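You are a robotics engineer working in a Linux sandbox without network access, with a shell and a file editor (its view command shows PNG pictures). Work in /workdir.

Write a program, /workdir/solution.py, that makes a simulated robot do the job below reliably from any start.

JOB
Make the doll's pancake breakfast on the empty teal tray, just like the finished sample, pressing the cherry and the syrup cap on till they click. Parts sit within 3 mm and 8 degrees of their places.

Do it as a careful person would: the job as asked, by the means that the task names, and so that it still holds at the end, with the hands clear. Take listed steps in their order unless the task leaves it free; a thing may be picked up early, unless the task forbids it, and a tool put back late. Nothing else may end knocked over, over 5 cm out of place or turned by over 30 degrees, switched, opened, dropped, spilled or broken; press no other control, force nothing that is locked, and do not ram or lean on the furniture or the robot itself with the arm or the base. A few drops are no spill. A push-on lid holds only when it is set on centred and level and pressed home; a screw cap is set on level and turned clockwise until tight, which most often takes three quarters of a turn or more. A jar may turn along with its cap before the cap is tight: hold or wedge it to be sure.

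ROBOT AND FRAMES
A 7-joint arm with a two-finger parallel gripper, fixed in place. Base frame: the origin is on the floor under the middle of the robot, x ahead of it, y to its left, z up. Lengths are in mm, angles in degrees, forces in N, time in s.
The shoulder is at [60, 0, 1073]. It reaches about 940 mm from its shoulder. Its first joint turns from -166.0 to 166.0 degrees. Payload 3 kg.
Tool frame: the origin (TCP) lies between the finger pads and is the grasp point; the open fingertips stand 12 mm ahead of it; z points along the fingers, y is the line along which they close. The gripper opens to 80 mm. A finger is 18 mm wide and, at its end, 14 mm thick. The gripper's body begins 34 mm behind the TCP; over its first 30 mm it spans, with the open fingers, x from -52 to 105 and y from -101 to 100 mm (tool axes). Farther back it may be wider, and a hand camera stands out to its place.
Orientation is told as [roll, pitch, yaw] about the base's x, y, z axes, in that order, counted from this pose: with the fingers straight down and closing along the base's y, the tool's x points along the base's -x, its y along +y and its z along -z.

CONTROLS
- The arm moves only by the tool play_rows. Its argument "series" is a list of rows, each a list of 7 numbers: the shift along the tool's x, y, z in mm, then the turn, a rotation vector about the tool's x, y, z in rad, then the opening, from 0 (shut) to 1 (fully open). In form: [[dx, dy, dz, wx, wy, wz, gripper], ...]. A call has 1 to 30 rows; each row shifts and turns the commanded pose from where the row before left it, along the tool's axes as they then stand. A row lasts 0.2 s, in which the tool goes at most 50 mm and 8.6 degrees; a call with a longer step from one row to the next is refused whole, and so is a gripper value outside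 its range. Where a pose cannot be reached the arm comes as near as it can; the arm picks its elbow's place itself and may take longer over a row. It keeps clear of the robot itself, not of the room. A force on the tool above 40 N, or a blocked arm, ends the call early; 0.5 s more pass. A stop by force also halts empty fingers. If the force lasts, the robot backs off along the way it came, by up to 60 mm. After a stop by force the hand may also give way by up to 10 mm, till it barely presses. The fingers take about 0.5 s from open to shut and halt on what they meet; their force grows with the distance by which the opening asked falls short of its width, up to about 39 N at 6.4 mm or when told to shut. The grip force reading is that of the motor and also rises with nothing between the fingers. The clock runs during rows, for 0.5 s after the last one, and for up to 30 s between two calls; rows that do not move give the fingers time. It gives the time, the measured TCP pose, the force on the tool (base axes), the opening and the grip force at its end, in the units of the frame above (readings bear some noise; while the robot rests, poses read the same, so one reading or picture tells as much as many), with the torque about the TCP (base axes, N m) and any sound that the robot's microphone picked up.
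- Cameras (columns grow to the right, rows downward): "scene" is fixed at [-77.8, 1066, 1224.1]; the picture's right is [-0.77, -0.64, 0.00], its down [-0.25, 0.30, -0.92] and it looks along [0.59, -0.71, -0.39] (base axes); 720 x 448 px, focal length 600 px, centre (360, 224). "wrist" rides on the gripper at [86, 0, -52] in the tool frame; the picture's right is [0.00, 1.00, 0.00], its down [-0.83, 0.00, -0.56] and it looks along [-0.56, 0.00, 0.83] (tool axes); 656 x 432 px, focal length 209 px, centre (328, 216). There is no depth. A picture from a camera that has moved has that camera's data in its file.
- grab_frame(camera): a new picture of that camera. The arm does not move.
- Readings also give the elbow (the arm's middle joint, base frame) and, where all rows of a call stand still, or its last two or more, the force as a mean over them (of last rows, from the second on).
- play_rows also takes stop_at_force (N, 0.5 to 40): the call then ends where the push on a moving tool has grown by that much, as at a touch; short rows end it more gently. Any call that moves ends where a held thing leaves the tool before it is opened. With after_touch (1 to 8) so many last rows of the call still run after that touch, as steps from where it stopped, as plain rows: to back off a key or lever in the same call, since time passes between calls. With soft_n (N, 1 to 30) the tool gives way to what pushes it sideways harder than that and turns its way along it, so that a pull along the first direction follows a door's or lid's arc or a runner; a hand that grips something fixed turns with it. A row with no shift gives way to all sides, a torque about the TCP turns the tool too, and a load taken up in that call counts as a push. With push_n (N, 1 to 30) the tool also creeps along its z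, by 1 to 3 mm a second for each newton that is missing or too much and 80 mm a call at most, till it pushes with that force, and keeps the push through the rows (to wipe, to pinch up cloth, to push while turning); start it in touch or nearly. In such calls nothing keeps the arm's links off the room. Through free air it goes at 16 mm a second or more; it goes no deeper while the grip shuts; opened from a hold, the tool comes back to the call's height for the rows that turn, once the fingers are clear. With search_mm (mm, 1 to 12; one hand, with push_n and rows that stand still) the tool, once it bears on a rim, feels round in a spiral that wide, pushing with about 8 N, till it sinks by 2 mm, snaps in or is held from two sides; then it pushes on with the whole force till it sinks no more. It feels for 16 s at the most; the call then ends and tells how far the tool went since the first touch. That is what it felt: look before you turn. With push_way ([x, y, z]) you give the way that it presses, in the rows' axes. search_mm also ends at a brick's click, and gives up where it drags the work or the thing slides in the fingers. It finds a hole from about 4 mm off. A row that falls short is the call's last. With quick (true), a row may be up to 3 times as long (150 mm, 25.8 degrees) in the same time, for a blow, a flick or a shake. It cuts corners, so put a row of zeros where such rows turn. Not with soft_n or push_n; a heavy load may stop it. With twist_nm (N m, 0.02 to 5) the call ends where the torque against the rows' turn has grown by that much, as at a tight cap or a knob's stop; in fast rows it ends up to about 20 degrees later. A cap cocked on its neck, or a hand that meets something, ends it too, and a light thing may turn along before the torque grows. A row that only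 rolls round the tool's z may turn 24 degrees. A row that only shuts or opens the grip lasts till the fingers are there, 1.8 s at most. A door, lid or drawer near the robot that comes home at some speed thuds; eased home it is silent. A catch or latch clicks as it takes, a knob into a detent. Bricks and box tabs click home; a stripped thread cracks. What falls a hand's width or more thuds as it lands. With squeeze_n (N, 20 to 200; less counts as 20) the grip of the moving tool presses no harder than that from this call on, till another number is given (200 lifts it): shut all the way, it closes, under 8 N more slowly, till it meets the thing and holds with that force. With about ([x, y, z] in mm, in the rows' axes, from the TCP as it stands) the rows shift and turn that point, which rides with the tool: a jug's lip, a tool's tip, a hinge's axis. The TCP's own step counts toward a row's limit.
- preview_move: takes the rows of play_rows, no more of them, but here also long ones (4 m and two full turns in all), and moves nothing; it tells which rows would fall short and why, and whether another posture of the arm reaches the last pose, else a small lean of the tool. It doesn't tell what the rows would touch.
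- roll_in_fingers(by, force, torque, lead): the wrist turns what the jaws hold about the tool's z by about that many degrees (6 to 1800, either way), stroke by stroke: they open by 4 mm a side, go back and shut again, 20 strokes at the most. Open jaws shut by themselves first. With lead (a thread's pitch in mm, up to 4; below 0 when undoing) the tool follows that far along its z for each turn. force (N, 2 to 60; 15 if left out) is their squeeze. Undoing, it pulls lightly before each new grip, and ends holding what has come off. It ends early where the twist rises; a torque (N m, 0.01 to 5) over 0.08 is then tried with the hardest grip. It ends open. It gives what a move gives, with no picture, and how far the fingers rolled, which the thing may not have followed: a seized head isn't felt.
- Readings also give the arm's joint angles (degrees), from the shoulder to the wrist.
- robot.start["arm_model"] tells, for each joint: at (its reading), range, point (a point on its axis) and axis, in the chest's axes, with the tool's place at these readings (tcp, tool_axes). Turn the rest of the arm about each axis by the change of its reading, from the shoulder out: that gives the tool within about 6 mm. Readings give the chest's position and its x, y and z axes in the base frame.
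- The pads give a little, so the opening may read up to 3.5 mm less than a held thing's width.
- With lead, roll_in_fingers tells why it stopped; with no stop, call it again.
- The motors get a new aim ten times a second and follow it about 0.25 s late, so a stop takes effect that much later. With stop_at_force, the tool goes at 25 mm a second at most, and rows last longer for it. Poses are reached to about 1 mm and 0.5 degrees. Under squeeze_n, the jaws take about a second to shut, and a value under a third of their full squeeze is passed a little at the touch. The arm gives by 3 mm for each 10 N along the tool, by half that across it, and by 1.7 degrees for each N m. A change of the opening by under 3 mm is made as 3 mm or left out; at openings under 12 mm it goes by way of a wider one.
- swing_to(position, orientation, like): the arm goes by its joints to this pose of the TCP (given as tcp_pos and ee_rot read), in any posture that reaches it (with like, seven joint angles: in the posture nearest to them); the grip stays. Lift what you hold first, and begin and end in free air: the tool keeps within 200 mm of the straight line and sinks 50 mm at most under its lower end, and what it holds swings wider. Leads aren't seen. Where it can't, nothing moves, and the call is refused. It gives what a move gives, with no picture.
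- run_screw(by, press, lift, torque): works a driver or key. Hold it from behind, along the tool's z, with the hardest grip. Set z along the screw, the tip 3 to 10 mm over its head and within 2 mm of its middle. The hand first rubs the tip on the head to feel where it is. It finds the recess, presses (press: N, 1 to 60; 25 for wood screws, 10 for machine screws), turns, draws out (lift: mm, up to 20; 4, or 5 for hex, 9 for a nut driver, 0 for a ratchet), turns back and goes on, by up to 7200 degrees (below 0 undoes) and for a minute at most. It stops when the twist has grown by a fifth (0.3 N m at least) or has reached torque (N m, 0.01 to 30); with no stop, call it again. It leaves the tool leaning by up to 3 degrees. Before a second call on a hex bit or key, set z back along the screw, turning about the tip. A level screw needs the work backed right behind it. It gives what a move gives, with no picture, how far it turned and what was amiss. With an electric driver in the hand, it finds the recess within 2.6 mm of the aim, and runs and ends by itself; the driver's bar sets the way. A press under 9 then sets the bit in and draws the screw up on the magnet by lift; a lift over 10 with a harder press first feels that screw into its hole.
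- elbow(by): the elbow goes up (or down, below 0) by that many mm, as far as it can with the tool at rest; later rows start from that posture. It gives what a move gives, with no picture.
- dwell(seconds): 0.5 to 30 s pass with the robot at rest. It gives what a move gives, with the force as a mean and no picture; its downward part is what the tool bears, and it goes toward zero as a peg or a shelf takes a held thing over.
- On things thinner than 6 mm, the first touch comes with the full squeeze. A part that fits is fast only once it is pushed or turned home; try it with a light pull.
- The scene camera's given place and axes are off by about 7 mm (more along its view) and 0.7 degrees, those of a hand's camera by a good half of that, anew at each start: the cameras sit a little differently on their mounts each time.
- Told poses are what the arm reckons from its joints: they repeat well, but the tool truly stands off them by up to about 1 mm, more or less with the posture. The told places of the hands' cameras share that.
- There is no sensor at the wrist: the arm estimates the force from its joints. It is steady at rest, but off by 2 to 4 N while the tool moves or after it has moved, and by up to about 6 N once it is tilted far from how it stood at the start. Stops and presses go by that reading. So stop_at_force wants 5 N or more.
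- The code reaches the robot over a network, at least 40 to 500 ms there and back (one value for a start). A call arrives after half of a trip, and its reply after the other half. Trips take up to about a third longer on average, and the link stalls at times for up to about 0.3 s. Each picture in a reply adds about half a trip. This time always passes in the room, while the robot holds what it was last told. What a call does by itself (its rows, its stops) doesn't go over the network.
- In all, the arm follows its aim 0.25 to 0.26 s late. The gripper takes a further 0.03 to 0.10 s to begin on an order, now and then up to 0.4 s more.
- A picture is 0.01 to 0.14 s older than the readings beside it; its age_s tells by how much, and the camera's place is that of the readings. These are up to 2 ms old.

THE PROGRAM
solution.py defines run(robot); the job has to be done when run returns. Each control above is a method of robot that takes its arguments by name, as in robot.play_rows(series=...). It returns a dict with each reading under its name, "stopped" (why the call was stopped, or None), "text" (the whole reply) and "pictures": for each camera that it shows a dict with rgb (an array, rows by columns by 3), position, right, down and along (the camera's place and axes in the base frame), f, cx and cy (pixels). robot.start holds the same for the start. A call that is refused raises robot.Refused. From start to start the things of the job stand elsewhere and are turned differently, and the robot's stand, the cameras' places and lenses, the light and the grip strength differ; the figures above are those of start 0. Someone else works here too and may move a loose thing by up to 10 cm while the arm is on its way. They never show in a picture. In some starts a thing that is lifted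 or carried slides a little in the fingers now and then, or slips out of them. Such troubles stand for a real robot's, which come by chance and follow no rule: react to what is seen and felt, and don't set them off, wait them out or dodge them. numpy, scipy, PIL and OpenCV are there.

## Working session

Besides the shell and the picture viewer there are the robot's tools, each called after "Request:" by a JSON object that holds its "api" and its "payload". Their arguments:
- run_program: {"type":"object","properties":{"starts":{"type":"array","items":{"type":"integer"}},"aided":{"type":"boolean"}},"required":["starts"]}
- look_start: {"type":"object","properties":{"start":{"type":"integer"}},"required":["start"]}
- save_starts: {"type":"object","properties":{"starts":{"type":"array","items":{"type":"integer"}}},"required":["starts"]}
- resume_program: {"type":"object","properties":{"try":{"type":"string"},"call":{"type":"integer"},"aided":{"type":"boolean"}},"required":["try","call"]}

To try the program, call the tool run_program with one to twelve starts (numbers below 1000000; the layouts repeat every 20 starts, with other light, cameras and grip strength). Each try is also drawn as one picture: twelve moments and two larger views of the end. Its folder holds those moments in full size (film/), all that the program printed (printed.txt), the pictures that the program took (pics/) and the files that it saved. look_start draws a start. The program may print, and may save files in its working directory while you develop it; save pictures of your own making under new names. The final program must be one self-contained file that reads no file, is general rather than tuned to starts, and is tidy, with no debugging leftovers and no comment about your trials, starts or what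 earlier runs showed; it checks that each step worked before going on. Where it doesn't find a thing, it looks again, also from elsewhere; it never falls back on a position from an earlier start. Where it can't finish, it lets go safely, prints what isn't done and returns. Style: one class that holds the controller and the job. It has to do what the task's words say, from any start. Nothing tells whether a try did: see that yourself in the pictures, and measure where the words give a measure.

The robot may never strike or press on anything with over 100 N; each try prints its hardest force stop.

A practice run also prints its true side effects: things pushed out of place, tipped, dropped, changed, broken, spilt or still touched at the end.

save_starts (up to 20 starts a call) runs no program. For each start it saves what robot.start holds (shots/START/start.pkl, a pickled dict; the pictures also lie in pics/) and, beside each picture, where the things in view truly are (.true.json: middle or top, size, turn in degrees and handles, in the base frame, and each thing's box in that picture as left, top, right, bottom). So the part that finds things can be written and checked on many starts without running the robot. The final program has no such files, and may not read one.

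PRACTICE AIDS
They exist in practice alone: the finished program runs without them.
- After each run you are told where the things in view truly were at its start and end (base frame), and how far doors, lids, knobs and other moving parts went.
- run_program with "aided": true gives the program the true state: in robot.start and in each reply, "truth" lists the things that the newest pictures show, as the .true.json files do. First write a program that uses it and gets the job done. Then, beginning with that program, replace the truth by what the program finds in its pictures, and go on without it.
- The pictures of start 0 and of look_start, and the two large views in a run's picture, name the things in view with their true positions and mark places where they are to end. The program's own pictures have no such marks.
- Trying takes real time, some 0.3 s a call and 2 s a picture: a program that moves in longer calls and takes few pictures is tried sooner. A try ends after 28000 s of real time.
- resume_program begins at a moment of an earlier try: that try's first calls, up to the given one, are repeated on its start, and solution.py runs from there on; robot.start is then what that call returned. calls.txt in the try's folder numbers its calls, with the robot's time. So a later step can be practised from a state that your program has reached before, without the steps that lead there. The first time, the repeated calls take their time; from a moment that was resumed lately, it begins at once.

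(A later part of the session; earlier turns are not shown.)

View /workdir/w/a.png

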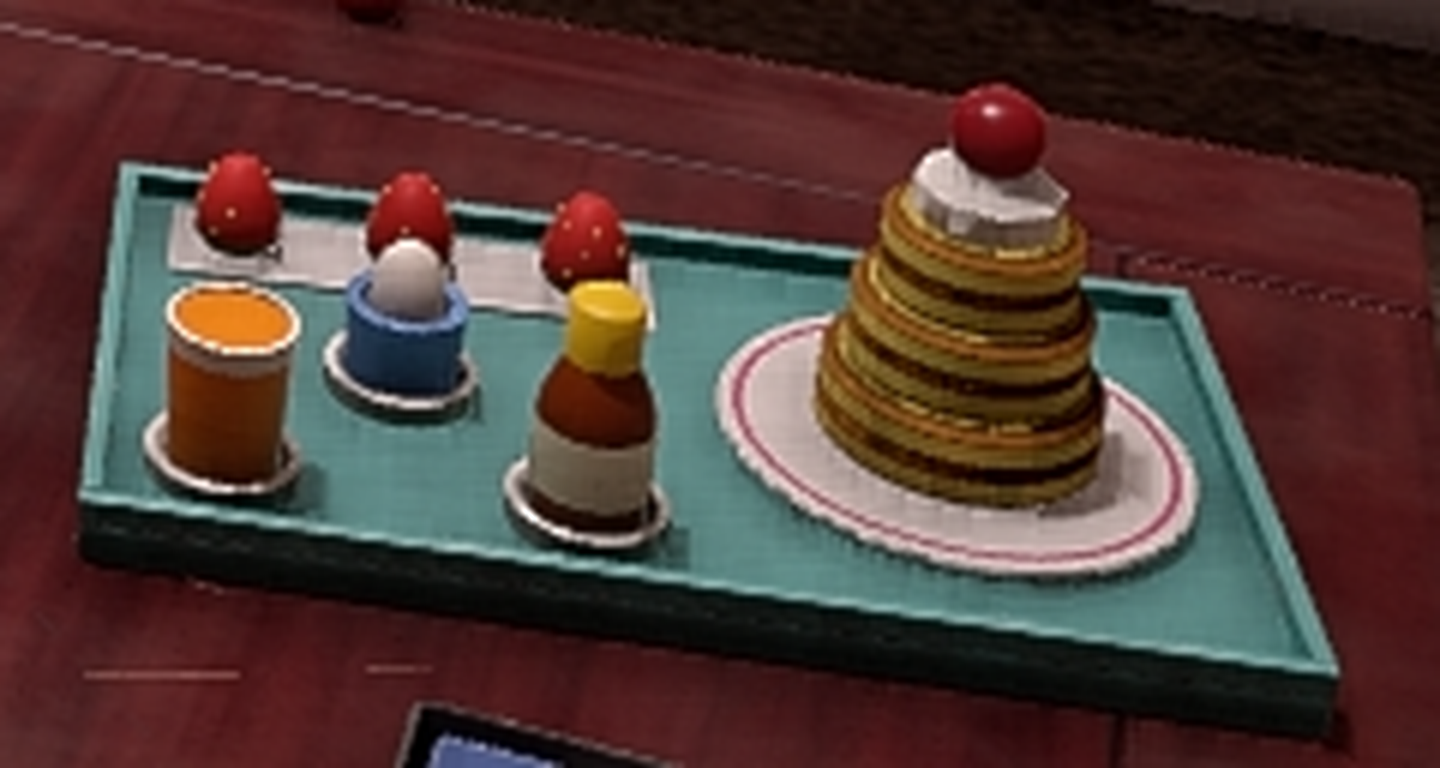

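```bash
cd /workdir; cat > w/base.py <<'EOF'
import numpy as np, pickle, time, math
from scipy.spatial.transform import Rotation as Rot
R0=np.diag([-1.,1,-1])
def rot_of(e): return Rot.from_euler('xyz',e,degrees=True).as_matrix()@R0
def ori(yaw,pitch=0,roll=0): return rot_of([roll,pitch,yaw])
CAM=np.array([86.,0,-52])
class B:
    def __init__(s,robot):
        s.r=robot; s.upd(robot.start); s.g=1.0; s.log=[]
        s.cp=s.p.copy(); s.cR=s.R.copy()
    def upd(s,o):
        s.o=o
        if 'tcp_pos' in o:
            s.p=np.array(o['tcp_pos'],float); s.R=rot_of(o['ee_rot'])
    def rows(s,p,R,g,step=45,ang=8,p0=None,Ra=None):
        p0=s.cp if p0 is None else p0; Ra=s.cR if Ra is None else Ra
        rv=Rot.from_matrix(Ra.T@R).as_rotvec()
        n=max(1,int(math.ceil(max(np.linalg.norm(p-p0)/step,np.degrees(np.linalg.norm(rv))/ang))))
        out=[]
        for i in range(n):
            Ri=Ra@Rot.from_rotvec(rv*i/n).as_matrix()
            out.append([float(x) for x in (*(Ri.T@(p-p0)/n),*(rv/n),g)])
        return out
    def go(s,p,R=None,g=None,step=45,tail=0,**kw):
        p=np.array(p,float); R=s.cR if R is None else R
        if g is not None: s.g=g
        rows=s.rows(p,R,s.g,step)+[[0,0,0,0,0,0,s.g]]*tail
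        for i in range(0,len(rows),30):
            t=time.time()
            o=s.r.play_rows(series=rows[i:i+30],**kw); s.upd(o)
            if o['stopped']: break
        s.cp=p; s.cR=R
        if o['stopped']: s.cp=s.p.copy(); s.cR=s.R.copy()
        print('go',np.round(p,1),'err',np.round(s.p-p,2),np.round(np.degrees(Rot.from_matrix(s.R@R.T).as_rotvec()),2),'F',o['ft_force'],'w',o['gripper_width'],o['finger_force'],o['stopped'],list(o.get('pictures',{})),'t',o['clock'],round(time.time()-t,2))
        return o
    def shot(s,tag='',cam='wrist'):
        o=s.r.grab_frame(camera=cam)
        pic=o['pictures'][cam]
        s.log.append(dict(tag=tag,pic=pic,p=s.p.copy(),R=s.R.copy(),o={k:v for k,v in o.items() if k!='pictures'},last={k:v for k,v in s.o.items() if k!='pictures'}))
        return o
    def look(s,target,yaw,dist,tilt,tag=''):
        "camera axis through target, tilt from vertical"
        R=ori(yaw,34.1-tilt)
        ax=R@np.array([-0.5608,0,0.828])
        s.go(np.array(target)-ax*dist-R@CAM,R,tail=1)
        return s.shot(tag)
    def save(s,n='log.pkl'): pickle.dump(s.log,open(n,'wb'))
EOF
cat w/base.py > solution.py; cat >> solution.py <<'EOF'
def run(robot):
    b=B(robot)
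    print(robot.start.keys()); print(robot.start['truth'])
    T=np.array([559,474,775.])
    o=b.go(b.p+[0,0,10])
    print(o['text']); print(o.keys())
    o=b.look(T,45,230,0,'tray top'); print(o['text']); print(o.keys())
    for yaw in (45,-10,100):
        b.go([*T[:2],870],ori(yaw),tail=1); b.shot('tray')
    u=np.array([.7071,-.7071,0]); v=np.array([.7071,.7071,0])
    b.go(T+u*60+[0,0,95],ori(45));b.go(T+u*60+v*10+[0,0,45],ori(45),tail=1); b.shot('tray low')
    b.go(T+u*60+[0,0,95],ori(45))
    b.go(T-u*55+[0,0,85],ori(45),tail=1); b.shot('spindle')
    b.go(T+[0,0,160],ori(45))
    S=np.array([335,690,775.])
    b.look(S,45,260,0,'sample top')
    for yaw in (45,0,110):
        b.go([*S[:2],890],ori(yaw),tail=1); b.shot('sample')
    b.go([*S[:2],950],ori(45))
    for n,(x,y) in dict(cherry=(310,511),straw=(404,432),cream=(431,390),bottle=(536,343),egg=(592,234),cup=(678,230),tumbler=(862,215),large=(629,289)).items():
        yaw=np.degrees(np.arctan2(y,x-60))
        b.go([x,y,880],ori(yaw)); 
        b.go([x,y,800],ori(yaw),tail=1); b.shot(n)
        b.go([x,y,880],ori(yaw)); 
    b.save()
EOF
```

```text
(no output)
```

Request:
{"api": "run_program", "payload": {"starts": [0], "aided": true}}

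```text
start 0: the program ran to its end; ended at 71 s after 57 calls; force stops 1, the hardest at 40 N; side effects: none; picture: runs/003_start0/film.png
truly, at the start (base frame, mm): doll breakfast tray middle [559.0, 474.0, 799.0], turned -45.0 degrees; large foam pancake middle [491.0, 646.0, 764.0], turned -106.0 degrees; large foam pancake middle [629.0, 289.0, 764.0], turned -2.0 degrees; medium foam pancake middle [815.0, 320.0, 764.0], turned -119.0 degrees; medium foam pancake middle [374.0, 487.0, 764.0], turned -23.0 degrees; small foam pancake middle [684.0, 366.0, 764.0], turned -90.0 degrees; small foam pancake middle [488.0, 303.0, 764.0], turned -147.0 degrees; foam cream swirl middle [431.0, 390.0, 765.0], turned 100.0 degrees; toy strawberry middle [404.0, 432.0, 770.0], turned 134.0 degrees; toy strawberry middle [450.0, 562.0, 770.0], turned -163.0 degrees; toy strawberry middle [762.0, 128.0, 770.0], turned 131.0 degrees; doll egg cup middle [678.0, 230.0, 770.0], turned 130.0 degrees; toy egg middle [592.0, 234.0, 771.0], turned -69.0 degrees; toy juice tumbler middle [862.0, 215.0, 776.0], turned 95.0 degrees; toy syrup bottle middle [536.0, 343.0, 781.0], turned 75.0 degrees; toy cherry middle [310.0, 511.0, 768.0], turned 112.0 degrees
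truly, at the end (base frame, mm): doll breakfast tray middle [559.0, 474.0, 799.0], turned -45.0 degrees; large foam pancake middle [491.0, 646.0, 764.0], turned -106.0 degrees; large foam pancake middle [629.0, 289.0, 764.0], turned -2.0 degrees; medium foam pancake middle [815.0, 320.0, 764.0], turned -119.0 degrees; medium foam pancake middle [374.0, 487.0, 764.0], turned -23.0 degrees; small foam pancake middle [684.0, 366.0, 764.0], turned -90.0 degrees; small foam pancake middle [488.0, 303.0, 764.0], turned -147.0 degrees; foam cream swirl middle [431.0, 390.0, 765.0], turned 100.0 degrees; toy strawberry middle [404.0, 431.0, 770.0], turned 135.0 degrees; toy strawberry middle [450.0, 562.0, 770.0], turned -163.0 degrees; toy strawberry middle [762.0, 128.0, 770.0], turned 131.0 degrees; doll egg cup middle [678.0, 230.0, 770.0], turned 130.0 degrees; toy egg middle [592.0, 234.0, 771.0], turned -69.0 degrees; toy juice tumbler middle [862.0, 215.0, 776.0], turned 95.0 degrees; toy syrup bottle middle [536.0, 343.0, 781.0], turned 75.0 degrees; toy cherry middle [310.0, 511.0, 768.0], turned 112.0 degrees
s now the measured one [] t 38.6 1.5
go [310. 511. 880.] err [ 0.5  0.4 -0.2] [-0.32  0.27  0.07] F [0.1, -0.4, -0.3] w 80.0 0.2 None [] t 40.2 1.85
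go [404. 432. 880.] err [ 0.2  0.7 -0.4] [-0.05  0.42  0.13] F [-0.6, -0.5, 0.7] w 80.0 0.1 None [] t 41.5 1.37
go [404. 432. 800.] err [-0.2  0.  -0.8] [-0.17  0.26  0.23] F [1.2, 1.7, 0.1] w 80.0 0.1 None [] t 42.9 2.13
go [404. 432. 880.] err [ 0.6  0.8 -0.4] [-0.17  0.26  0.23] F [-0.8, 0.3, -0.7] w 80.0 0.0 None [] t 44.3 1.12
go [431. 390. 880.] err [-0.4  0.8 -0.3] [-0.01  0.28 -0.03] F [-0.2, 1.7, 0.5] w 80.0 0.1 None [] t 45.5 1.18
go [431. 390. 800.] err [-0.7  0.7 -0.7] [-0.15  0.28 -0.03] F [-0.3, 1.3, 0.3] w 80.0 0.1 None [] t 46.8 1.26
go [431. 390. 880.] err [ 0.5  0.4 -0.7] [-0.08  0.21 -0.03] F [-0.1, 0.0, -0.1] w 80.0 0.1 None [] t 48.2 1.23
go [536. 343. 880.] err [ 0.1  0.4 -1.1] [-0.19  0.6   0.02] F [-0.4, 1.0, -0.1] w 80.0 0.0 None [] t 49.5 1.37
go [536. 343. 800.] err [-0.2  0.1 -1.2] [-0.29  0.41  0.12] F [0.3, 0.1, -0.5] w 80.0 0.1 None [] t 50.9 1.15
go [536. 343. 880.] err [ 0.7  0.6 -0.7] [-0.15  0.38  0.02] F [-0.3, 0.1, -0.6] w 80.0 0.0 None [] t 52.3 1.06
go [592. 234. 880.] err [ 0.2  0.4 -1. ] [ 0.07  0.58 -0.24] F [0.0, 0.8, 0.0] w 80.0 0.1 None [] t 53.7 2.13
go [592. 234. 800.] err [-0.2  0.  -1. ] [-0.06  0.63 -0.14] F [-0.2, -0.6, 0.0] w 80.0 0.0 None [] t 55.0 1.17
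go [592. 234. 880.] err [-0.3 -0.1 -1.3] [-0.02  0.54 -0.14] F [0.4, 0.3, -0.2] w 80.0 0.1 None [] t 56.5 1.24
go [678. 230. 880.] err [ 0.5  0.5 -1.5] [-0.15  0.69 -0.01] F [0.5, 1.3, 1.0] w 80.0 0.1 None [] t 57.6 1.11
go [678. 230. 800.] err [-0.1  0.1 -1.2] [-0.12  0.6  -0.01] F [0.1, 1.0, 0.0] w 80.0 0.1 None [] t 58.9 1.92
go [678. 230. 880.] err [ 0.   0.4 -1.8] [-0.08  0.5  -0.01] F [-0.6, 0.2, -0.7] w 80.0 0.0 None [] t 60.3 1.21
go [862. 215. 880.] err [-25.8   1.8  -3.3] [-0.18  0.26  0.89] F [-0.2, 0.3, 0.7] w 80.0 0.0 None [] t 62.5 2.12
go [862. 215. 800.] err [-28.7   1.8  -2.6] [-0.18  0.26  0.89] F [-0.2, 0.3, 0.0] w 80.0 0.1 None [] t 63.9 1.53
go [862. 215. 880.] err [-25.6   2.1  -3.4] [-0.18  0.26  0.99] F [1.0, 0.8, -0.4] w 80.0 0.0 None [] t 65.4 1.33
go [629. 289. 880.] err [-27.7  -0.8  -1.1] [-0.13  0.04  0.67] F [0.7, -0.8, 0.4] w 80.0 0.1 None [] t 67.8 2.1
go [629. 289. 800.] err [-27.2  -1.1  -1.6] [-0.14  0.27  0.67] F [0.4, 0.3, -0.2] w 80.0 0.1 None [] t 69.1 1.36
go [629. 289. 880.] err [-27.2  -0.7  -1.9] [-0.14  0.27  0.67] F [0.4, 0.3, -1.6] w 80.0 0.2 None [] t 70.5 1.28
```

```bash
cd /workdir; ls runs/003_start0 runs/003_start0/pics | head -70; cut -c1-330 runs/003_start0/printed.txt | head -90
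```

```text
runs/003_start0:
calls.txt
film
film.png
log.pkl
pics
printed.txt
solution.py

runs/003_start0/pics:
000_scene.json
000_scene.png
000_wrist.json
000_wrist.png
003_wrist.json
003_wrist.png
006_wrist.json
006_wrist.png
008_wrist.json
008_wrist.png
011_wrist.json
011_wrist.png
014_wrist.json
014_wrist.png
018_wrist.json
018_wrist.png
022_wrist.json
022_wrist.png
024_wrist.json
024_wrist.png
026_wrist.json
026_wrist.png
029_wrist.json
029_wrist.png
034_wrist.json
034_wrist.png
039_wrist.json
039_wrist.png
044_wrist.json
044_wrist.png
048_wrist.json
048_wrist.png
053_wrist.json
053_wrist.png
058_wrist.json
058_wrist.png
063_wrist.json
063_wrist.png
068_wrist.json
068_wrist.png
dict_keys(['stopped', 'text', 'clock', 'tcp_pos', 'ee_rot', 'ft_force', 'torque', 'gripper_width', 'finger_force', 'joint angles', 'elbow', 'chest position', 'chest axes', 'truth', 'pictures', 'arm_model'])
[{'name': 'doll breakfast tray', 'centre': [559.0, 474.0, 799.0], 'size': [220.0, 130.0, 79.0], 'yaw': -45.0, 'tilt': 0, 'foot_top_z': [760.0, 839.0]}, {'name': 'large foam pancake', 'centre': [491.0, 646.0, 764.0], 'size': [52.0, 52.0, 8.0], 'yaw': -106.0, 'tilt': 0, 'foot_top_z': [760.0, 768.0]}, {'name': 'large foam pancake',
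go [ 395.7  280.7 1044.6] err [-0.2 -0.2 -0.2] [0. 0. 0.] F [-0.5, -0.4, 0.0] w 80.0 0.0 None [] t 0.8 0.83
clock: 0.8
tcp_pos: [395.5, 280.5, 1044.4]
ee_rot: [0.0, 0.0, 0.1]
ft_force: [-0.5, -0.4, 0.0]
torque: [0.06, 0.09, -0.21]
gripper_width: 80.0
finger_force: 0.0
joint angles: [39.6, -17.2, 0.3, 141.4, 0.1, 55.8, 39.7]
elbow: [49.0, -8.9, 1399.0]
joints allow a turn about the tool's z of: [80.0, -290.0]
chest position: [-0.0, 0.0, 1073.0]
chest axes: [[1.0, 0.0, 0.0], [0.0, 1.0, 0.0], [0.0, 0.0, 1.0]]
dict_keys(['stopped', 'text', 'clock', 'tcp_pos', 'ee_rot', 'ft_force', 'torque', 'gripper_width', 'finger_force', 'joint angles', 'elbow', "joints allow a turn about the tool's z of", 'chest position', 'chest axes', 'truth', 'pictures'])
go [588.7 503.7 913.7] err [-26.91 -31.21  18.16] [ 1.9  -4.59 -6.1 ] F [0.3, 1.1, 1.2] w 80.0 0.1 None [] t 3.6 2.76
taken
dict_keys(['stopped', 'text', 'taken', 'truth', 'pictures'])
go [559. 474. 870.] err [-26.7 -27.   14.5] [ 1.83 -4.41 -5.76] F [0.5, 1.4, 0.4] w 80.0 0.1 None [] t 6.2 1.96
go [559. 474. 870.] err [-26.6 -26.7  14.7] [ 1.56 -4.36 -5.81] F [0.8, -0.4, 1.0] w 80.0 0.0 None [] t 8.8 2.15
go [559. 474. 870.] err [-26.4 -26.9  14.8] [ 1.76 -4.42 -5.94] F [0.1, 0.3, 1.0] w 80.0 0.1 None [] t 12.9 3.26
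go [601.4 431.6 870. ] err [-31.53 -31.27  16.7 ] [ 1.6  -4.48 -6.17] F [0.0, 0.0, 0.6] w 80.0 0.0 None [] t 15.4 2.07
go [608.5 438.6 820. ] err [-27.   -30.45  16.9 ] [ 1.55 -4.4  -5.86] F [-0.1, 1.4, 0.0] w 80.0 0.0 None [] t 16.7 1.21
go [601.4 431.6 870. ] err [-31.53 -30.87  15.6 ] [ 1.55 -4.4  -5.86] F [0.6, 0.3, -1.5] w 80.0 0.0 None [] t 18.1 1.18
go [520.1 512.9 860. ] err [-21.61 -22.89  13.5 ] [ 1.47 -4.47 -5.87] F [0.3, 1.6, 0.6] w 80.0 0.1 None [] t 19.6 2.15
go [559. 474. 935.] err [-32.5 -28.1  14.2] [ 1.69 -4.41 -5.86] F [-0.1, 2.0, 0.1] w 80.0 0.1 None [] t 21.3 1.37
go [364.7 719.7 943.7] err [ 38.29 -80.21   8.16] [  7.94 -11.29  -5.54] F [-0.2, 0.6, 0.8] w 80.0 0.0 None [] t 23.7 2.41
go [335. 690. 890.] err [ 47.3 -69.5  -0.6] [  7.72 -11.36  -6.  ] F [0.2, -0.7, -0.5] w 80.0 0.1 None [] t 26.2 2.11
go [335. 690. 890.] err [ 47.1 -70.2  -1.2] [  7.66 -10.95  -5.81] F [0.3, 0.2, -0.5] w 80.0 0.1 None [] t 28.7 2.23
go [335. 690. 890.] err [ 47.3 -70.3  -0.1] [  8.   -11.22  -5.67] F [-0.1, 0.3, 0.2] w 80.0 0.1 None [] t 32.7 3.78
go [335. 690. 950.] err [ 35.4 -77.6  -1.3] [  7.81 -11.01  -5.86] F [1.0, 0.3, -0.6] w 80.0 0.0 None [] t 35.6 2.29
go [310. 511. 880.] err [ 34.7 -64.2 -30.5] [  7.96 -11.06  -5.84] F [0.6, 0.9, 0.5] w 80.0 0.0 None [] t 37.3 2.61
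go [310. 511. 800.] err [ 48.1 -56.1 -13. ] [  7.78 -11.19  -5.86] F [0.1, -0.1, 1.7] w 80.0 0.0 stopped in row 3: the force on the tool passed its limit at 40 N (the readings are from after the stop); the commanded pose is now the measured one [] t 38.6 1.5
go [310. 511. 880.] err [ 0.5  0.4 -0.2] [-0.32  0.27  0.07] F [0.1, -0.4, -0.3] w 80.0 0.2 None [] t 40.2 1.85
go [404. 432. 880.] err [ 0.2  0.7 -0.4] [-0.05  0.42  0.13] F [-0.6, -0.5, 0.7] w 80.0 0.1 None [] t 41.5 1.37
go [404. 432. 800.] err [-0.2  0.  -0.8] [-0.17  0.26  0.23] F [1.2, 1.7, 0.1] w 80.0 0.1 None [] t 42.9 2.13
go [404. 432. 880.] err [ 0.6  0.8 -0.4] [-0.17  0.26  0.23] F [-0.8, 0.3, -0.7] w 80.0 0.0 None [] t 44.3 1.12
go [431. 390. 880.] err [-0.4  0.8 -0.3] [-0.01  0.28 -0.03] F [-0.2, 1.7, 0.5] w 80.0 0.1 None [] t 45.5 1.18
go [431. 390. 800.] err [-0.7  0.7 -0.7] [-0.15  0.28 -0.03] F [-0.3, 1.3, 0.3] w 80.0 0.1 None [] t 46.8 1.26
go [431. 390. 880.] err [ 0.5  0.4 -0.7] [-0.08  0.21 -0.03] F [-0.1, 0.0, -0.1] w 80.0 0.1 None [] t 48.2 1.23
go [536. 343. 880.] err [ 0.1  0.4 -1.1] [-0.19  0.6   0.02] F [-0.4, 1.0, -0.1] w 80.0 0.0 None [] t 49.5 1.37
go [536. 343. 800.] err [-0.2  0.1 -1.2] [-0.29  0.41  0.12] F [0.3, 0.1, -0.5] w 80.0 0.1 None [] t 50.9 1.15
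go [536. 343. 880.] err [ 0.7  0.6 -0.7] [-0.15  0.38  0.02] F [-0.3, 0.1, -0.6] w 80.0 0.0 None [] t 52.3 1.06
go [592. 234. 880.] err [ 0.2  0.4 -1. ] [ 0.07  0.58 -0.24] F [0.0, 0.8, 0.0] w 80.0 0.1 None [] t 53.7 2.13
go [592. 234. 800.] err [-0.2  0.  -1. ] [-0.06  0.63 -0.14] F [-0.2, -0.6, 0.0] w 80.0 0.0 None [] t 55.0 1.17
go [592. 234. 880.] err [-0.3 -0.1 -1.3] [-0.02  0.54 -0.14] F [0.4, 0.3, -0.2] w 80.0 0.1 None [] t 56.5 1.24
go [678. 230. 880.] err [ 0.5  0.5 -1.5] [-0.15  0.69 -0.01] F [0.5, 1.3, 1.0] w 80.0 0.1 None [] t 57.6 1.11
go [678. 230. 800.] err [-0.1  0.1 -1.2] [-0.12  0.6  -0.01] F [0.1, 1.0, 0.0] w 80.0 0.1 None [] t 58.9 1.92
go [678. 230. 880.] err [ 0.   0.4 -1.8] [-0.08  0.5  -0.01] F [-0.6, 0.2, -0.7] w 80.0 0.0 None [] t 60.3 1.21
go [862. 215. 880.] err [-25.8   1.8  -3.3] [-0.18  0.26  0.89] F [-0.2, 0.3, 0.7] w 80.0 0.0 None [] t 62.5 2.12
go [862. 215. 800.] err [-28.7   1.8  -2.6] [-0.18  0.26  0.89] F [-0.2, 0.3, 0.0] w 80.0 0.1 None [] t 63.9 1.53
go [862. 215. 880.] err [-25.6   2.1  -3.4] [-0.18  0.26  0.99] F [1.0, 0.8, -0.4] w 80.0 0.0 None [] t 65.4 1.33
go [629. 289. 880.] err [-27.7  -0.8  -1.1] [-0.13  0.04  0.67] F [0.7, -0.8, 0.4] w 80.0 0.1 None [] t 67.8 2.1
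go [629. 289. 800.] err [-27.2  -1.1  -1.6] [-0.14  0.27  0.67] F [0.4, 0.3, -0.2] w 80.0 0.1 None [] t 69.1 1.36
go [629. 289. 880.] err [-27.2  -0.7  -1.9] [-0.14  0.27  0.67] F [0.4, 0.3, -1.6] w 80.0 0.2 None [] t 70.5 1.28
```

```bash
cd /workdir; cat > w/mont.py <<'EOF'
import sys
from PIL import Image
def mont(files,out,cols=2,crop=None,scale=1):
    ims=[Image.open(f).convert('RGB') if isinstance(f,str) else Image.fromarray(f) for f in files]
    if crop: ims=[i.crop(crop) for i in ims]
    if scale!=1: ims=[i.resize((int(i.width*scale),int(i.height*scale)),Image.BICUBIC) for i in ims]
    w=max(i.width for i in ims);h=max(i.height for i in ims)
    W=Image.new('RGB',(w*cols,h*((len(ims)+cols-1)//cols)))
    for k,i in enumerate(ims): W.paste(i,((k%cols)*w,(k//cols)*h))
    W.save(out)
EOF
cd w; python3 -c "
from mont import *
d='../runs/003_start0/pics/'
mont([d+f'{i:03d}_wrist.png' for i in (3,6,14,18,22,24)],'a.png')
mont([d+f'{i:03d}_wrist.png' for i in (39,44,48,53,58,63)],'b.png')
"
```

```text
(no output)
```

View /workdir/w/a.png

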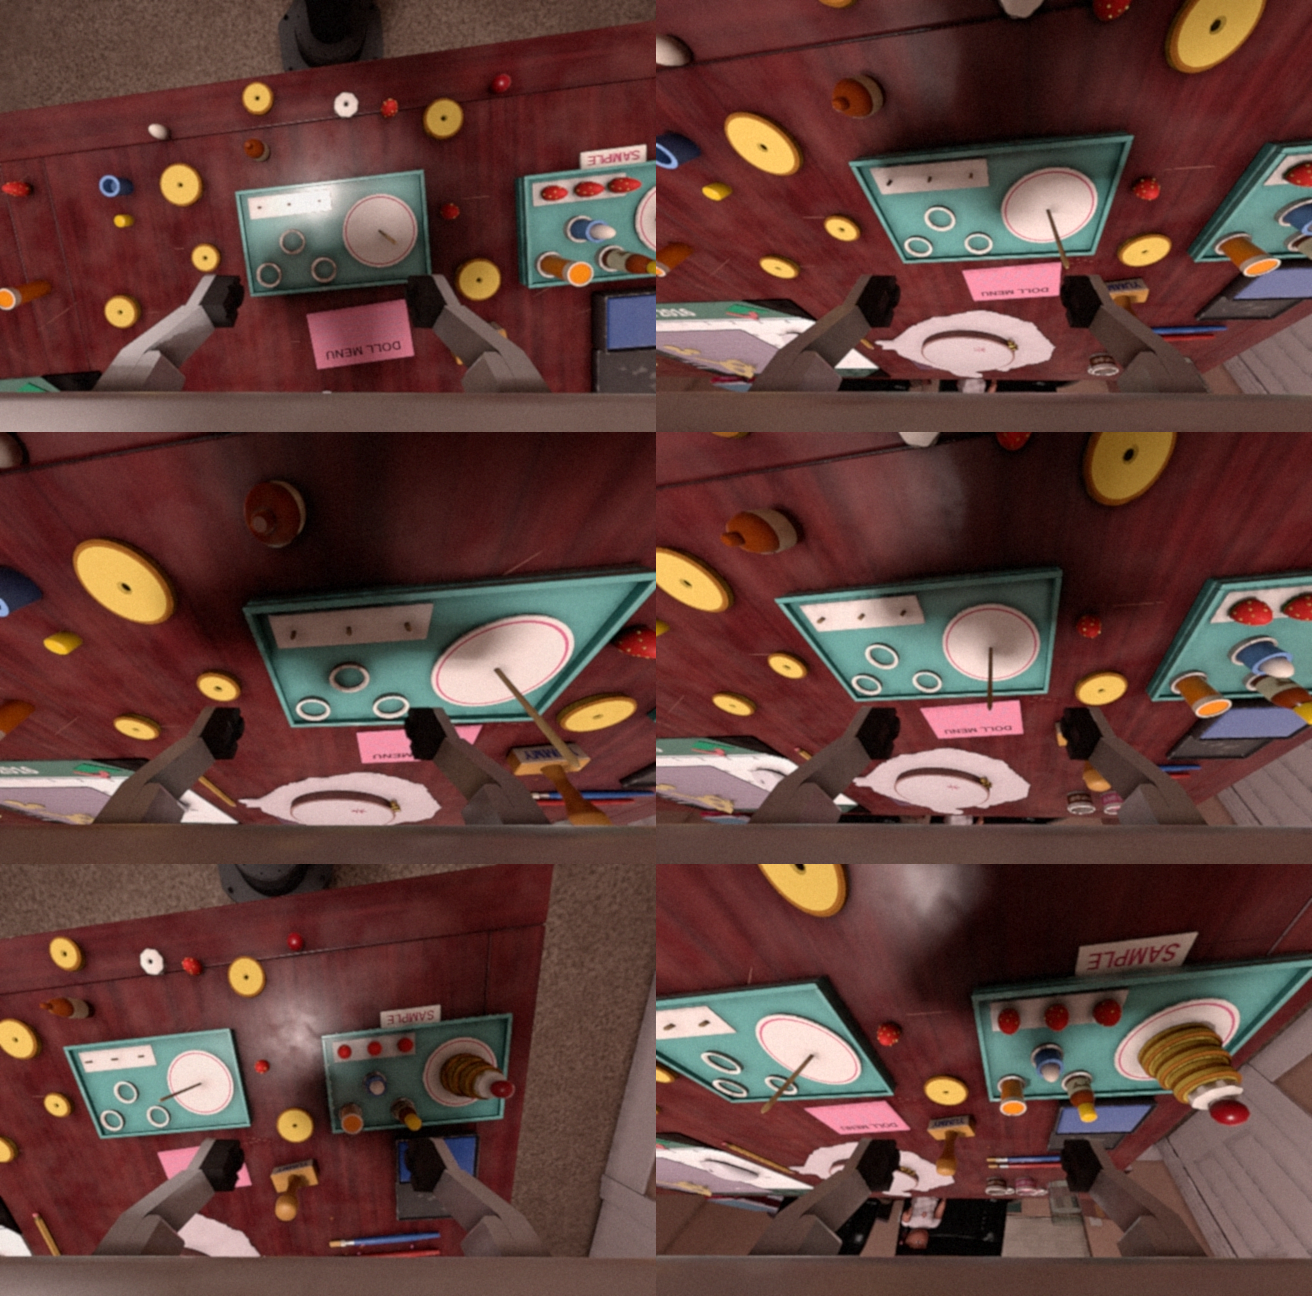

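View /workdir/w/b.png

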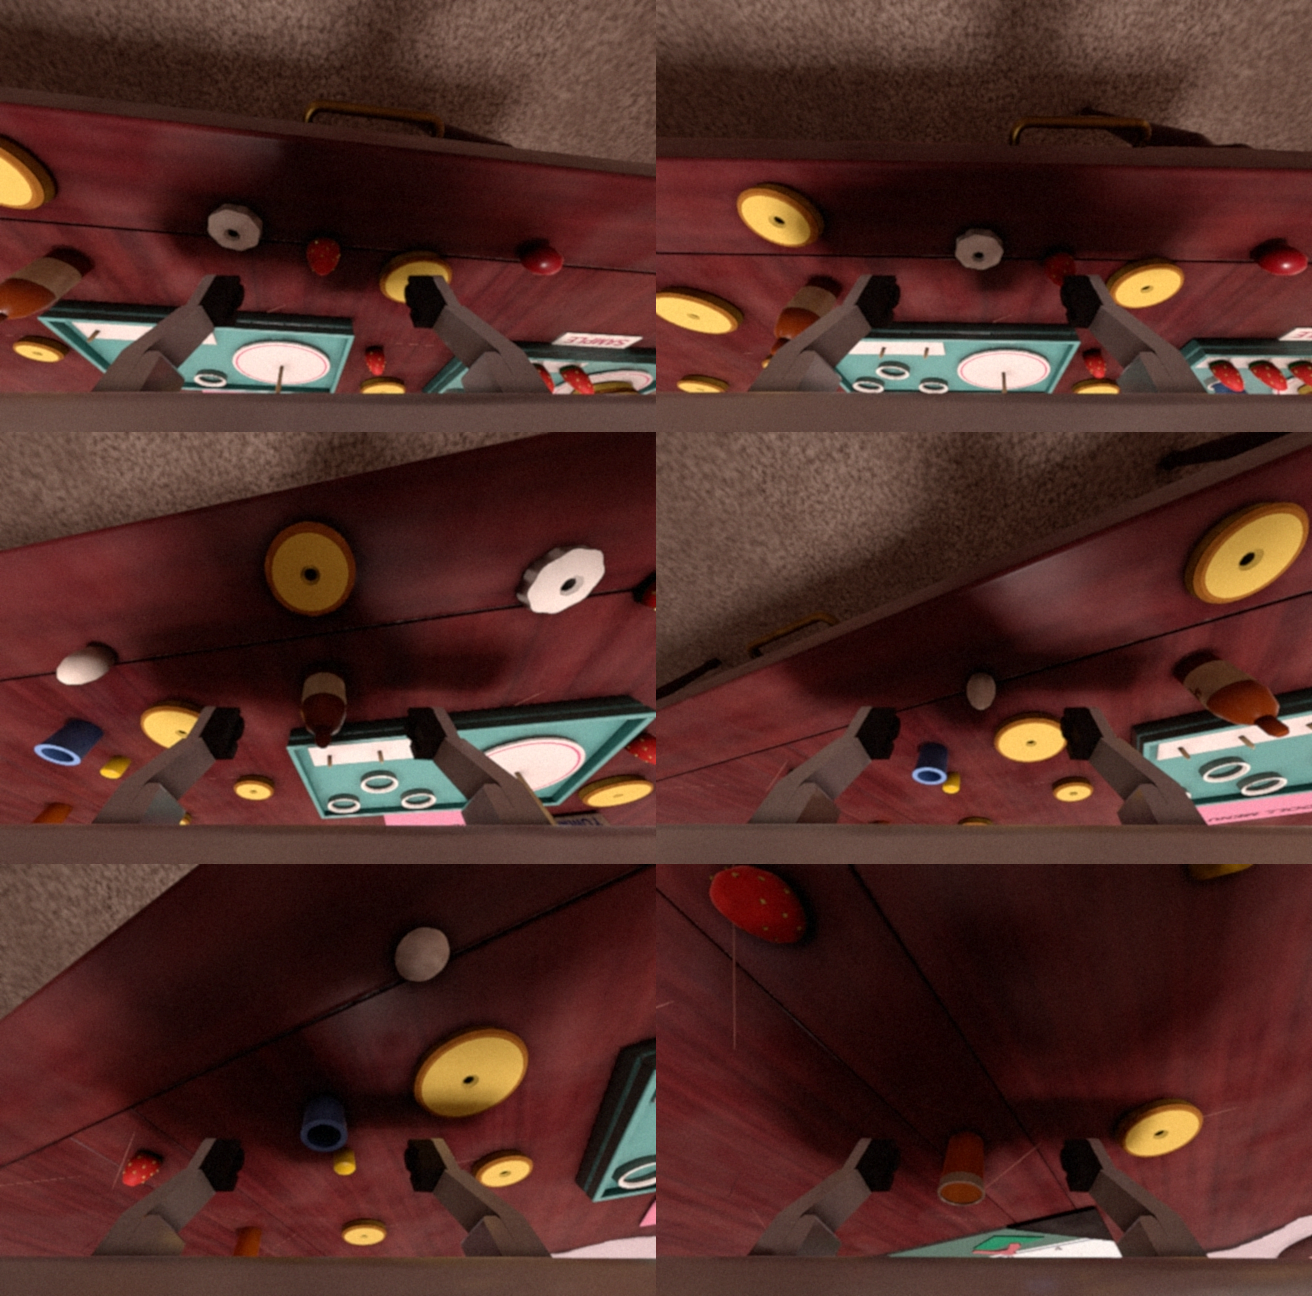

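```bash
cd /workdir; cat runs/003_start0/calls.txt | head -12 | cut -c1-250; cat > w/kin.py <<'EOF'
import numpy as np, pickle
from scipy.spatial.transform import Rotation as Rot
from base import *
class Arm:
    def __init__(s,st):
        m=st['arm_model']; s.q0=np.radians(m['at']); s.lim=np.radians(m['range']); c=np.array(st['chest position'])
        s.pt=np.array(m['point'])+c; s.ax=np.array(m['axis']); s.ax/=np.linalg.norm(s.ax,axis=1)[:,None]
        s.p0=np.array(m['tcp'])+c; s.R0=np.array(m['tool_axes']).T
    def fk(s,q):
        R=np.eye(3); t=np.zeros(3); A=[];P=[]
        for i in range(7):
            A.append(R@s.ax[i]); P.append(R@s.pt[i]+t)
            Ri=Rot.from_rotvec(s.ax[i]*(q[i]-s.q0[i])).as_matrix()
            t=t+R@(s.pt[i]-Ri@s.pt[i]); R=R@Ri
        p=R@s.p0+t; A=np.array(A);P=np.array(P)
        return p,R@s.R0,np.vstack([np.cross(A,p-P).T,A.T*300])
    def ik(s,p,R,q):
        q=q.copy()
        for _ in range(200):
            pp,RR,J=s.fk(q)
            e=np.r_[p-pp,300*Rot.from_matrix(R@RR.T).as_rotvec()]
            if np.linalg.norm(e)<.1: break
            d=J.T@np.linalg.solve(J@J.T+100*np.eye(6),e)
            q=np.clip(q+d*min(1,.3/np.abs(d).max()),s.lim[:,0],s.lim[:,1])
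        return q,np.linalg.norm(e)
if __name__=='__main__':
    st=pickle.load(open('../shots/0/start.pkl','rb')); a=Arm(st)
    for flip in (0,90,180):
      for z in (770,820,880):
        out=[]
        for lean in (-20,-10,0,5,10,15,20,25,30):
            q=a.q0.copy(); q[0]=0; q[6]=-np.radians(flip)
            for r in range(600,1000,5):
                R=Rot.from_euler('y',-lean,degrees=True).as_matrix()@ori(flip)
                q2,e=a.ik(np.array([60+r,0,z]),R,q)
                if e>1: break
                q=q2
            out.append((lean,r-5,int(np.degrees(q[3]))))
        print(flip,z,out)
EOF
cd w; python3 kin.py; python3 -c "
from mont import *
from PIL import Image
a=Image.open('../shots/8/pics/000_scene.png').crop((280,0,480,180)).resize((800,720),Image.BICUBIC)
b=Image.open('../shots/14/pics/000_scene.png').crop((440,0,640,180)).resize((800,720),Image.BICUBIC)
import numpy as np
mont([np.array(a),np.array(b)],'a.png')
import json
rs=[]
for s in range(20):
    d=json.load(open(f'../shots/{s}/pics/000_scene.true.json'))
    r=[(round(np.hypot(t['centre'][0]-60,t['centre'][1])),t['name'].split()[-1]) for t in d['things']]
    print(s,r[0],min(r),sorted(r)[-3:])
"
```

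```text
1 0.8 s play_rows
2 3.6 s play_rows
3 3.9 s grab_frame
4 6.2 s play_rows
5 6.4 s grab_frame
6 8.8 s play_rows
7 9.0 s grab_frame
8 12.9 s play_rows
9 13.1 s grab_frame
10 15.4 s play_rows
11 16.7 s play_rows
12 16.9 s grab_frame
0 770 [(-20, 725, 35), (-10, 765, 29), (0, 800, 32), (5, 815, 36), (10, 830, 36), (15, 845, 35), (20, 860, 26), (25, 870, 29), (30, 880, 26)]
0 820 [(-20, 730, 32), (-10, 770, 26), (0, 805, 32), (5, 820, 37), (10, 840, 26), (15, 855, 26), (20, 865, 36), (25, 880, 26), (30, 890, 26)]
0 880 [(-20, 730, 31), (-10, 770, 26), (0, 805, 35), (5, 825, 28), (10, 840, 35), (15, 855, 36), (20, 870, 35), (25, 885, 30), (30, 895, 34)]
90 770 [(-20, 725, 35), (-10, 765, 29), (0, 800, 32), (5, 815, 36), (10, 830, 36), (15, 845, 34), (20, 860, 26), (25, 870, 29), (30, 880, 26)]
90 820 [(-20, 730, 32), (-10, 770, 26), (0, 805, 32), (5, 820, 37), (10, 840, 26), (15, 855, 26), (20, 865, 36), (25, 880, 26), (30, 890, 26)]
90 880 [(-20, 730, 31), (-10, 770, 26), (0, 805, 35), (5, 825, 28), (10, 840, 35), (15, 855, 36), (20, 870, 35), (25, 885, 30), (30, 895, 34)]
180 770 [(-20, 725, 35), (-10, 765, 29), (0, 800, 32), (5, 815, 36), (10, 830, 36), (15, 845, 34), (20, 860, 26), (25, 870, 29), (30, 880, 26)]
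180 820 [(-20, 730, 31), (-10, 770, 26), (0, 805, 32), (5, 820, 37), (10, 840, 26), (15, 850, 38), (20, 865, 35), (25, 880, 26), (30, 890, 26)]
180 880 [(-20, 730, 31), (-10, 770, 26), (0, 805, 35), (5, 825, 28), (10, 840, 35), (15, 855, 36), (20, 870, 35), (25, 885, 30), (30, 895, 34)]
0 (688, 'tray') (524, 'pancake') [(777, 'pancake'), (820, 'pancake'), (830, 'tumbler')]
1 (652, 'tray') (495, 'strawberry') [(686, 'pancake'), (700, 'pancake'), (720, 'bottle')]
2 (542, 'tray') (388, 'strawberry') [(678, 'tumbler'), (715, 'pancake'), (738, 'bottle')]
3 (598, 'tray') (433, 'swirl') [(668, 'egg'), (687, 'strawberry'), (702, 'pancake')]
4 (544, 'tray') (375, 'strawberry') [(630, 'pancake'), (644, 'cup'), (649, 'egg')]
5 (690, 'tray') (532, 'strawberry') [(760, 'pancake'), (810, 'cup'), (854, 'pancake')]
6 (699, 'tray') (510, 'egg') [(759, 'pancake'), (854, 'pancake'), (856, 'tumbler')]
7 (589, 'tray') (440, 'cup') [(656, 'tumbler'), (697, 'cherry'), (726, 'pancake')]
8 (584, 'tray') (418, 'strawberry') [(667, 'tumbler'), (706, 'pancake'), (744, 'pancake')]
9 (588, 'tray') (423, 'pancake') [(663, 'pancake'), (687, 'bottle'), (768, 'pancake')]
10 (537, 'tray') (354, 'cherry') [(599, 'pancake'), (660, 'tumbler'), (707, 'cup')]
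11 (545, 'tray') (364, 'swirl') [(568, 'pancake'), (600, 'tumbler'), (663, 'pancake')]
12 (687, 'tray') (527, 'pancake') [(768, 'strawberry'), (774, 'bottle'), (869, 'pancake')]
13 (592, 'tray') (437, 'swirl') [(671, 'strawberry'), (678, 'cup'), (706, 'tumbler')]
14 (482, 'tray') (315, 'tumbler') [(511, 'cup'), (524, 'cherry'), (547, 'pancake')]
15 (685, 'tray') (529, 'strawberry') [(744, 'bottle'), (773, 'pancake'), (788, 'egg')]
16 (651, 'tray') (459, 'swirl') [(696, 'egg'), (723, 'cup'), (750, 'pancake')]
17 (639, 'tray') (466, 'swirl') [(703, 'pancake'), (736, 'pancake'), (796, 'pancake')]
18 (554, 'tray') (397, 'strawberry') [(596, 'pancake'), (606, 'cherry'), (617, 'pancake')]
19 (493, 'tray') (344, 'swirl') [(597, 'bottle'), (616, 'strawberry'), (622, 'pancake')]
```

View /workdir/w/a.png

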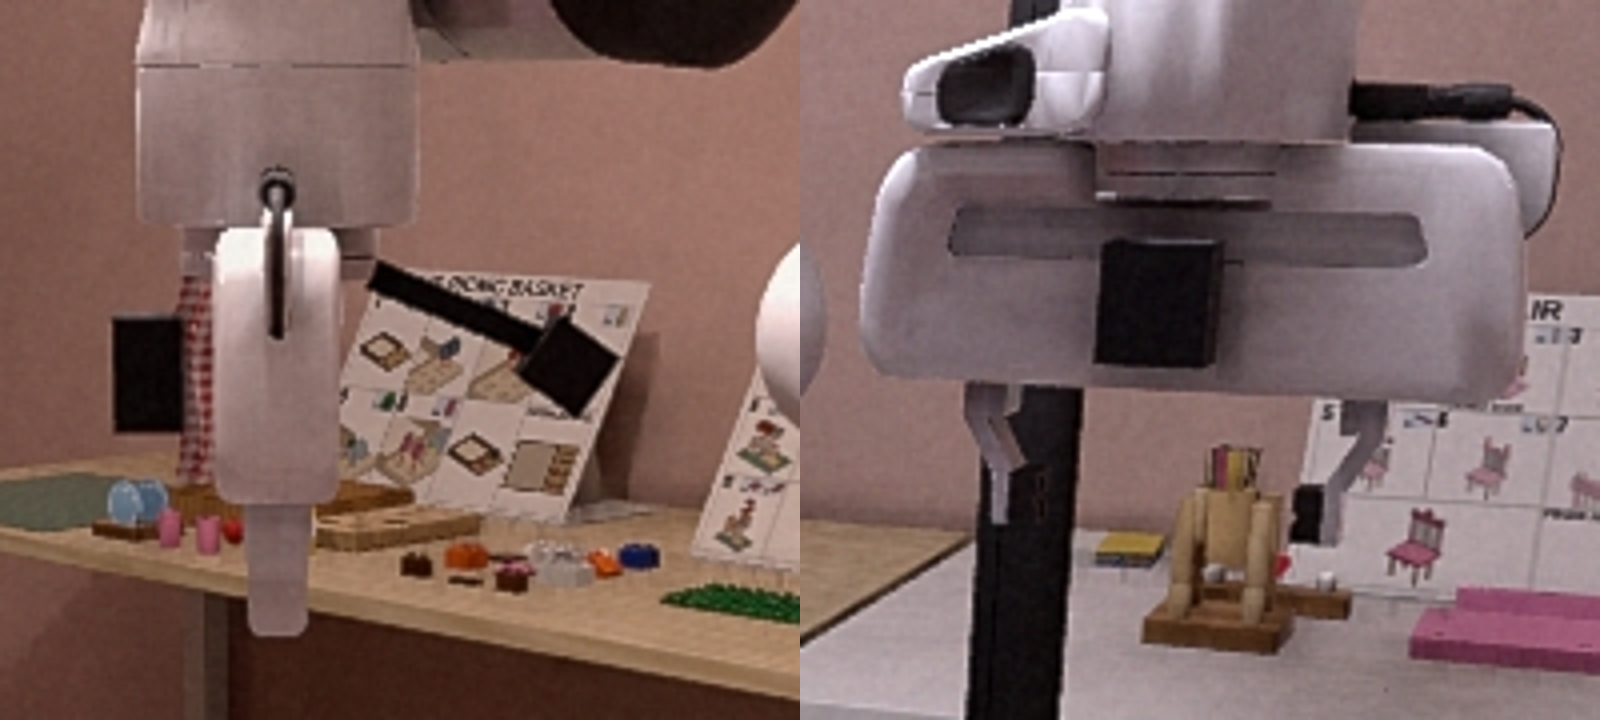

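```bash
cd /workdir; cat > w/base.py <<'EOF'
import numpy as np, pickle, time, math
from scipy.spatial.transform import Rotation as Rot
R0=np.diag([-1.,1,-1])
def rot_of(e): return Rot.from_euler('xyz',e,degrees=True).as_matrix()@R0
def ori(yaw,pitch=0,roll=0): return rot_of([roll,pitch,yaw])
CAM=np.array([86.,0,-52.4])
class B:
    def __init__(s,robot):
        s.r=robot; s.upd(robot.start); s.g=min(1.0,robot.start['gripper_width']/80); s.log=[]
        if s.g>.98: s.g=1.
        s.Rw=s.R
    def upd(s,o):
        s.o=o
        if 'tcp_pos' in o:
            s.p=np.array(o['tcp_pos'],float); s.R=rot_of(o['ee_rot'])
    def rows(s,p,R,g,step=45,ang=8):
        p0=s.p; Ra=s.R
        rv=Rot.from_matrix(Ra.T@R).as_rotvec()
        n=max(1,int(math.ceil(max(np.linalg.norm(p-p0)/step,np.degrees(np.linalg.norm(rv))/ang))))
        out=[]
        for i in range(n):
            Ri=Ra@Rot.from_rotvec(rv*i/n).as_matrix()
            out.append([float(x) for x in (*(Ri.T@(p-p0)/n),*(rv/n),g)])
        return out
    def go(s,p,R=None,g=None,step=45,tail=0,**kw):
        p=np.array(p,float); R=s.Rw if R is None else R
        s.Rw=R
        if g is not None: s.g=g
        rows=s.rows(p,R,s.g,step)+[[0,0,0,0,0,0,s.g]]*tail
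        for i in range(0,len(rows),30):
            t=time.time()
            o=s.r.play_rows(series=rows[i:i+30],**kw); s.upd(o)
            if o['stopped']: break
        ex=[l for l in o['text'].split('\n') if l.split(':')[0] not in ('clock','tcp_pos','ee_rot','ft_force','torque','gripper_width','finger_force','joint angles','elbow',"joints allow a turn about the tool's z of",'chest position','chest axes')]
        print('go',np.round(p,1),'err',np.round(s.p-p,2),np.round(np.degrees(Rot.from_matrix(s.R@R.T).as_rotvec()),2),'F',o['ft_force'],'w',o['gripper_width'],o['finger_force'],o['stopped'],'t',o['clock'],ex)
        return o
    def grip(s,w,**kw):
        s.g=w/80
        o=s.r.play_rows(series=[[0,0,0,0,0,0,s.g]]*2,**kw); s.upd(o)
        print('grip',w,o['gripper_width'],o['finger_force'],o['ft_force'],o['tcp_pos'],o['stopped'],o['clock'])
        return o
    def shot(s,tag='',cam='wrist'):
        o=s.r.grab_frame(camera=cam)
        pic=o['pictures'][cam]
        s.log.append(dict(tag=tag,pic=pic,p=s.p.copy(),R=s.R.copy(),o={k:v for k,v in o.items() if k!='pictures'},last={k:v for k,v in s.o.items() if k!='pictures'}))
        return o
    def look(s,target,yaw,dist,tilt,tag=''):
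        "camera axis through target, tilt from vertical"
        R=ori(yaw,34.1-tilt)
        ax=R@np.array([-0.5608,0,0.828])
        s.go(np.array(target)-ax*dist-R@CAM,R,tail=1)
        return s.shot(tag)
    def save(s,n='log.pkl'): pickle.dump(s.log,open(n,'wb'))
EOF
cat w/base.py > solution.py; cat >> solution.py <<'EOF'
def run(robot):
    b=B(robot)
    tr=robot.start['truth']
    T=np.array([*tr[0]['centre'][:2],770.])
    u=np.array([.7071,-.7071,0]); v=np.array([.7071,.7071,0])
    b.look(T,45,230,0,'tray')
    for w in (80,65,50,35,20,10,0):
        b.grip(w); b.shot('finger%d'%w)
    b.grip(80)
    for yaw in (-20,45,110,160,215):
        b.look(T,yaw,200,10,'tray')
        b.go(T+[0,0,100],ori(yaw),tail=1); b.shot('tray')
    # small moves
    p=b.p.copy()
    for d in ([0,0,0],[.3,0,0],[.6,0,0],[.6,.3,0],[.6,.6,0],[0,0,0],[0,0,0],[0,0,-.5],[0,0,-1],[2,0,-1],[2,0,-1]):
        b.go(p+d)
    b.go(T+[0,0,100],ori(130))
    b.go(T+[0,0,100],ori(45))
    b.go(T+u*70+[0,0,100],ori(45)); b.go(T+u*70-v*20+[0,0,35],ori(45,0),tail=1) if False else None
    b.go(T+u*70+[0,0,100],ori(135))
    b.go(T+u*70+[0,0,45],ori(135),tail=1); b.shot('tray low')
    b.go(T+u*70+v*30+[0,0,35],ori(135),tail=1); b.shot('tray low')
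    b.go(T+u*70-v*35+[0,0,35],ori(135),tail=1); b.shot('tray low')
    b.go(T+u*20-v*35+[0,0,45],ori(135,20),tail=1); b.shot('tray low')
    b.go(T+u*20+v*20+[0,0,45],ori(135,20),tail=1); b.shot('tray low')
    b.go(T+u*20+[0,0,90],ori(135))
    b.go(T-u*55+[0,0,85],ori(135),tail=1); b.shot('spindle')
    b.go(T-u*55+[0,0,85],ori(45),tail=1); b.shot('spindle')
    b.go(T-u*55+v*40+[0,0,85],ori(45,20),tail=1); b.shot('spindle')
    b.go(T+[0,0,160],ori(45))
    S=T-u*290-v*0
    b.look(S,60,240,10,'sample')
    for yaw in (45,0,110,160):
        b.go(S+[0,0,120],ori(yaw),tail=1); b.shot('sample')
    b.go(S+u*60+[0,0,120],ori(135)); b.go(S+u*60+[0,0,75],ori(135),tail=1); b.shot('sample low')
    b.go(S+u*60+v*35+[0,0,75],ori(135),tail=1); b.shot('sample low')
    b.go(S+u*60+v*35+[0,0,120],ori(135))
    b.go(S+u*50+v*20+[0,0,120],ori(45));b.go(S+u*60+v*20+[0,0,85],ori(45),tail=1); b.shot('sample low')
    b.go(S+[0,0,160],ori(45))
    for t in tr[1:]:
        if t['name'] in [l['tag'] for l in b.log]: continue
        x,y,_=t['centre']
        yaw=np.degrees(np.arctan2(y,x-60))
        c=np.array([x,y,760.]); rad=np.array([np.cos(np.radians(yaw)),np.sin(np.radians(yaw)),0])
        b.go(c+[0,0,130],ori(yaw)); 
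        b.go(c+rad*40+[0,0,100],ori(yaw,25),tail=1); b.shot(t['name'])
        b.go(c+[0,0,100],ori(yaw),tail=1); b.shot(t['name'])
        b.go(c+rad*20+[0,0,62],ori(yaw),tail=1); b.shot(t['name'])
        b.go(c+[0,0,130],ori(yaw)); 
    b.save()
EOF
```

```text
(no output)
```

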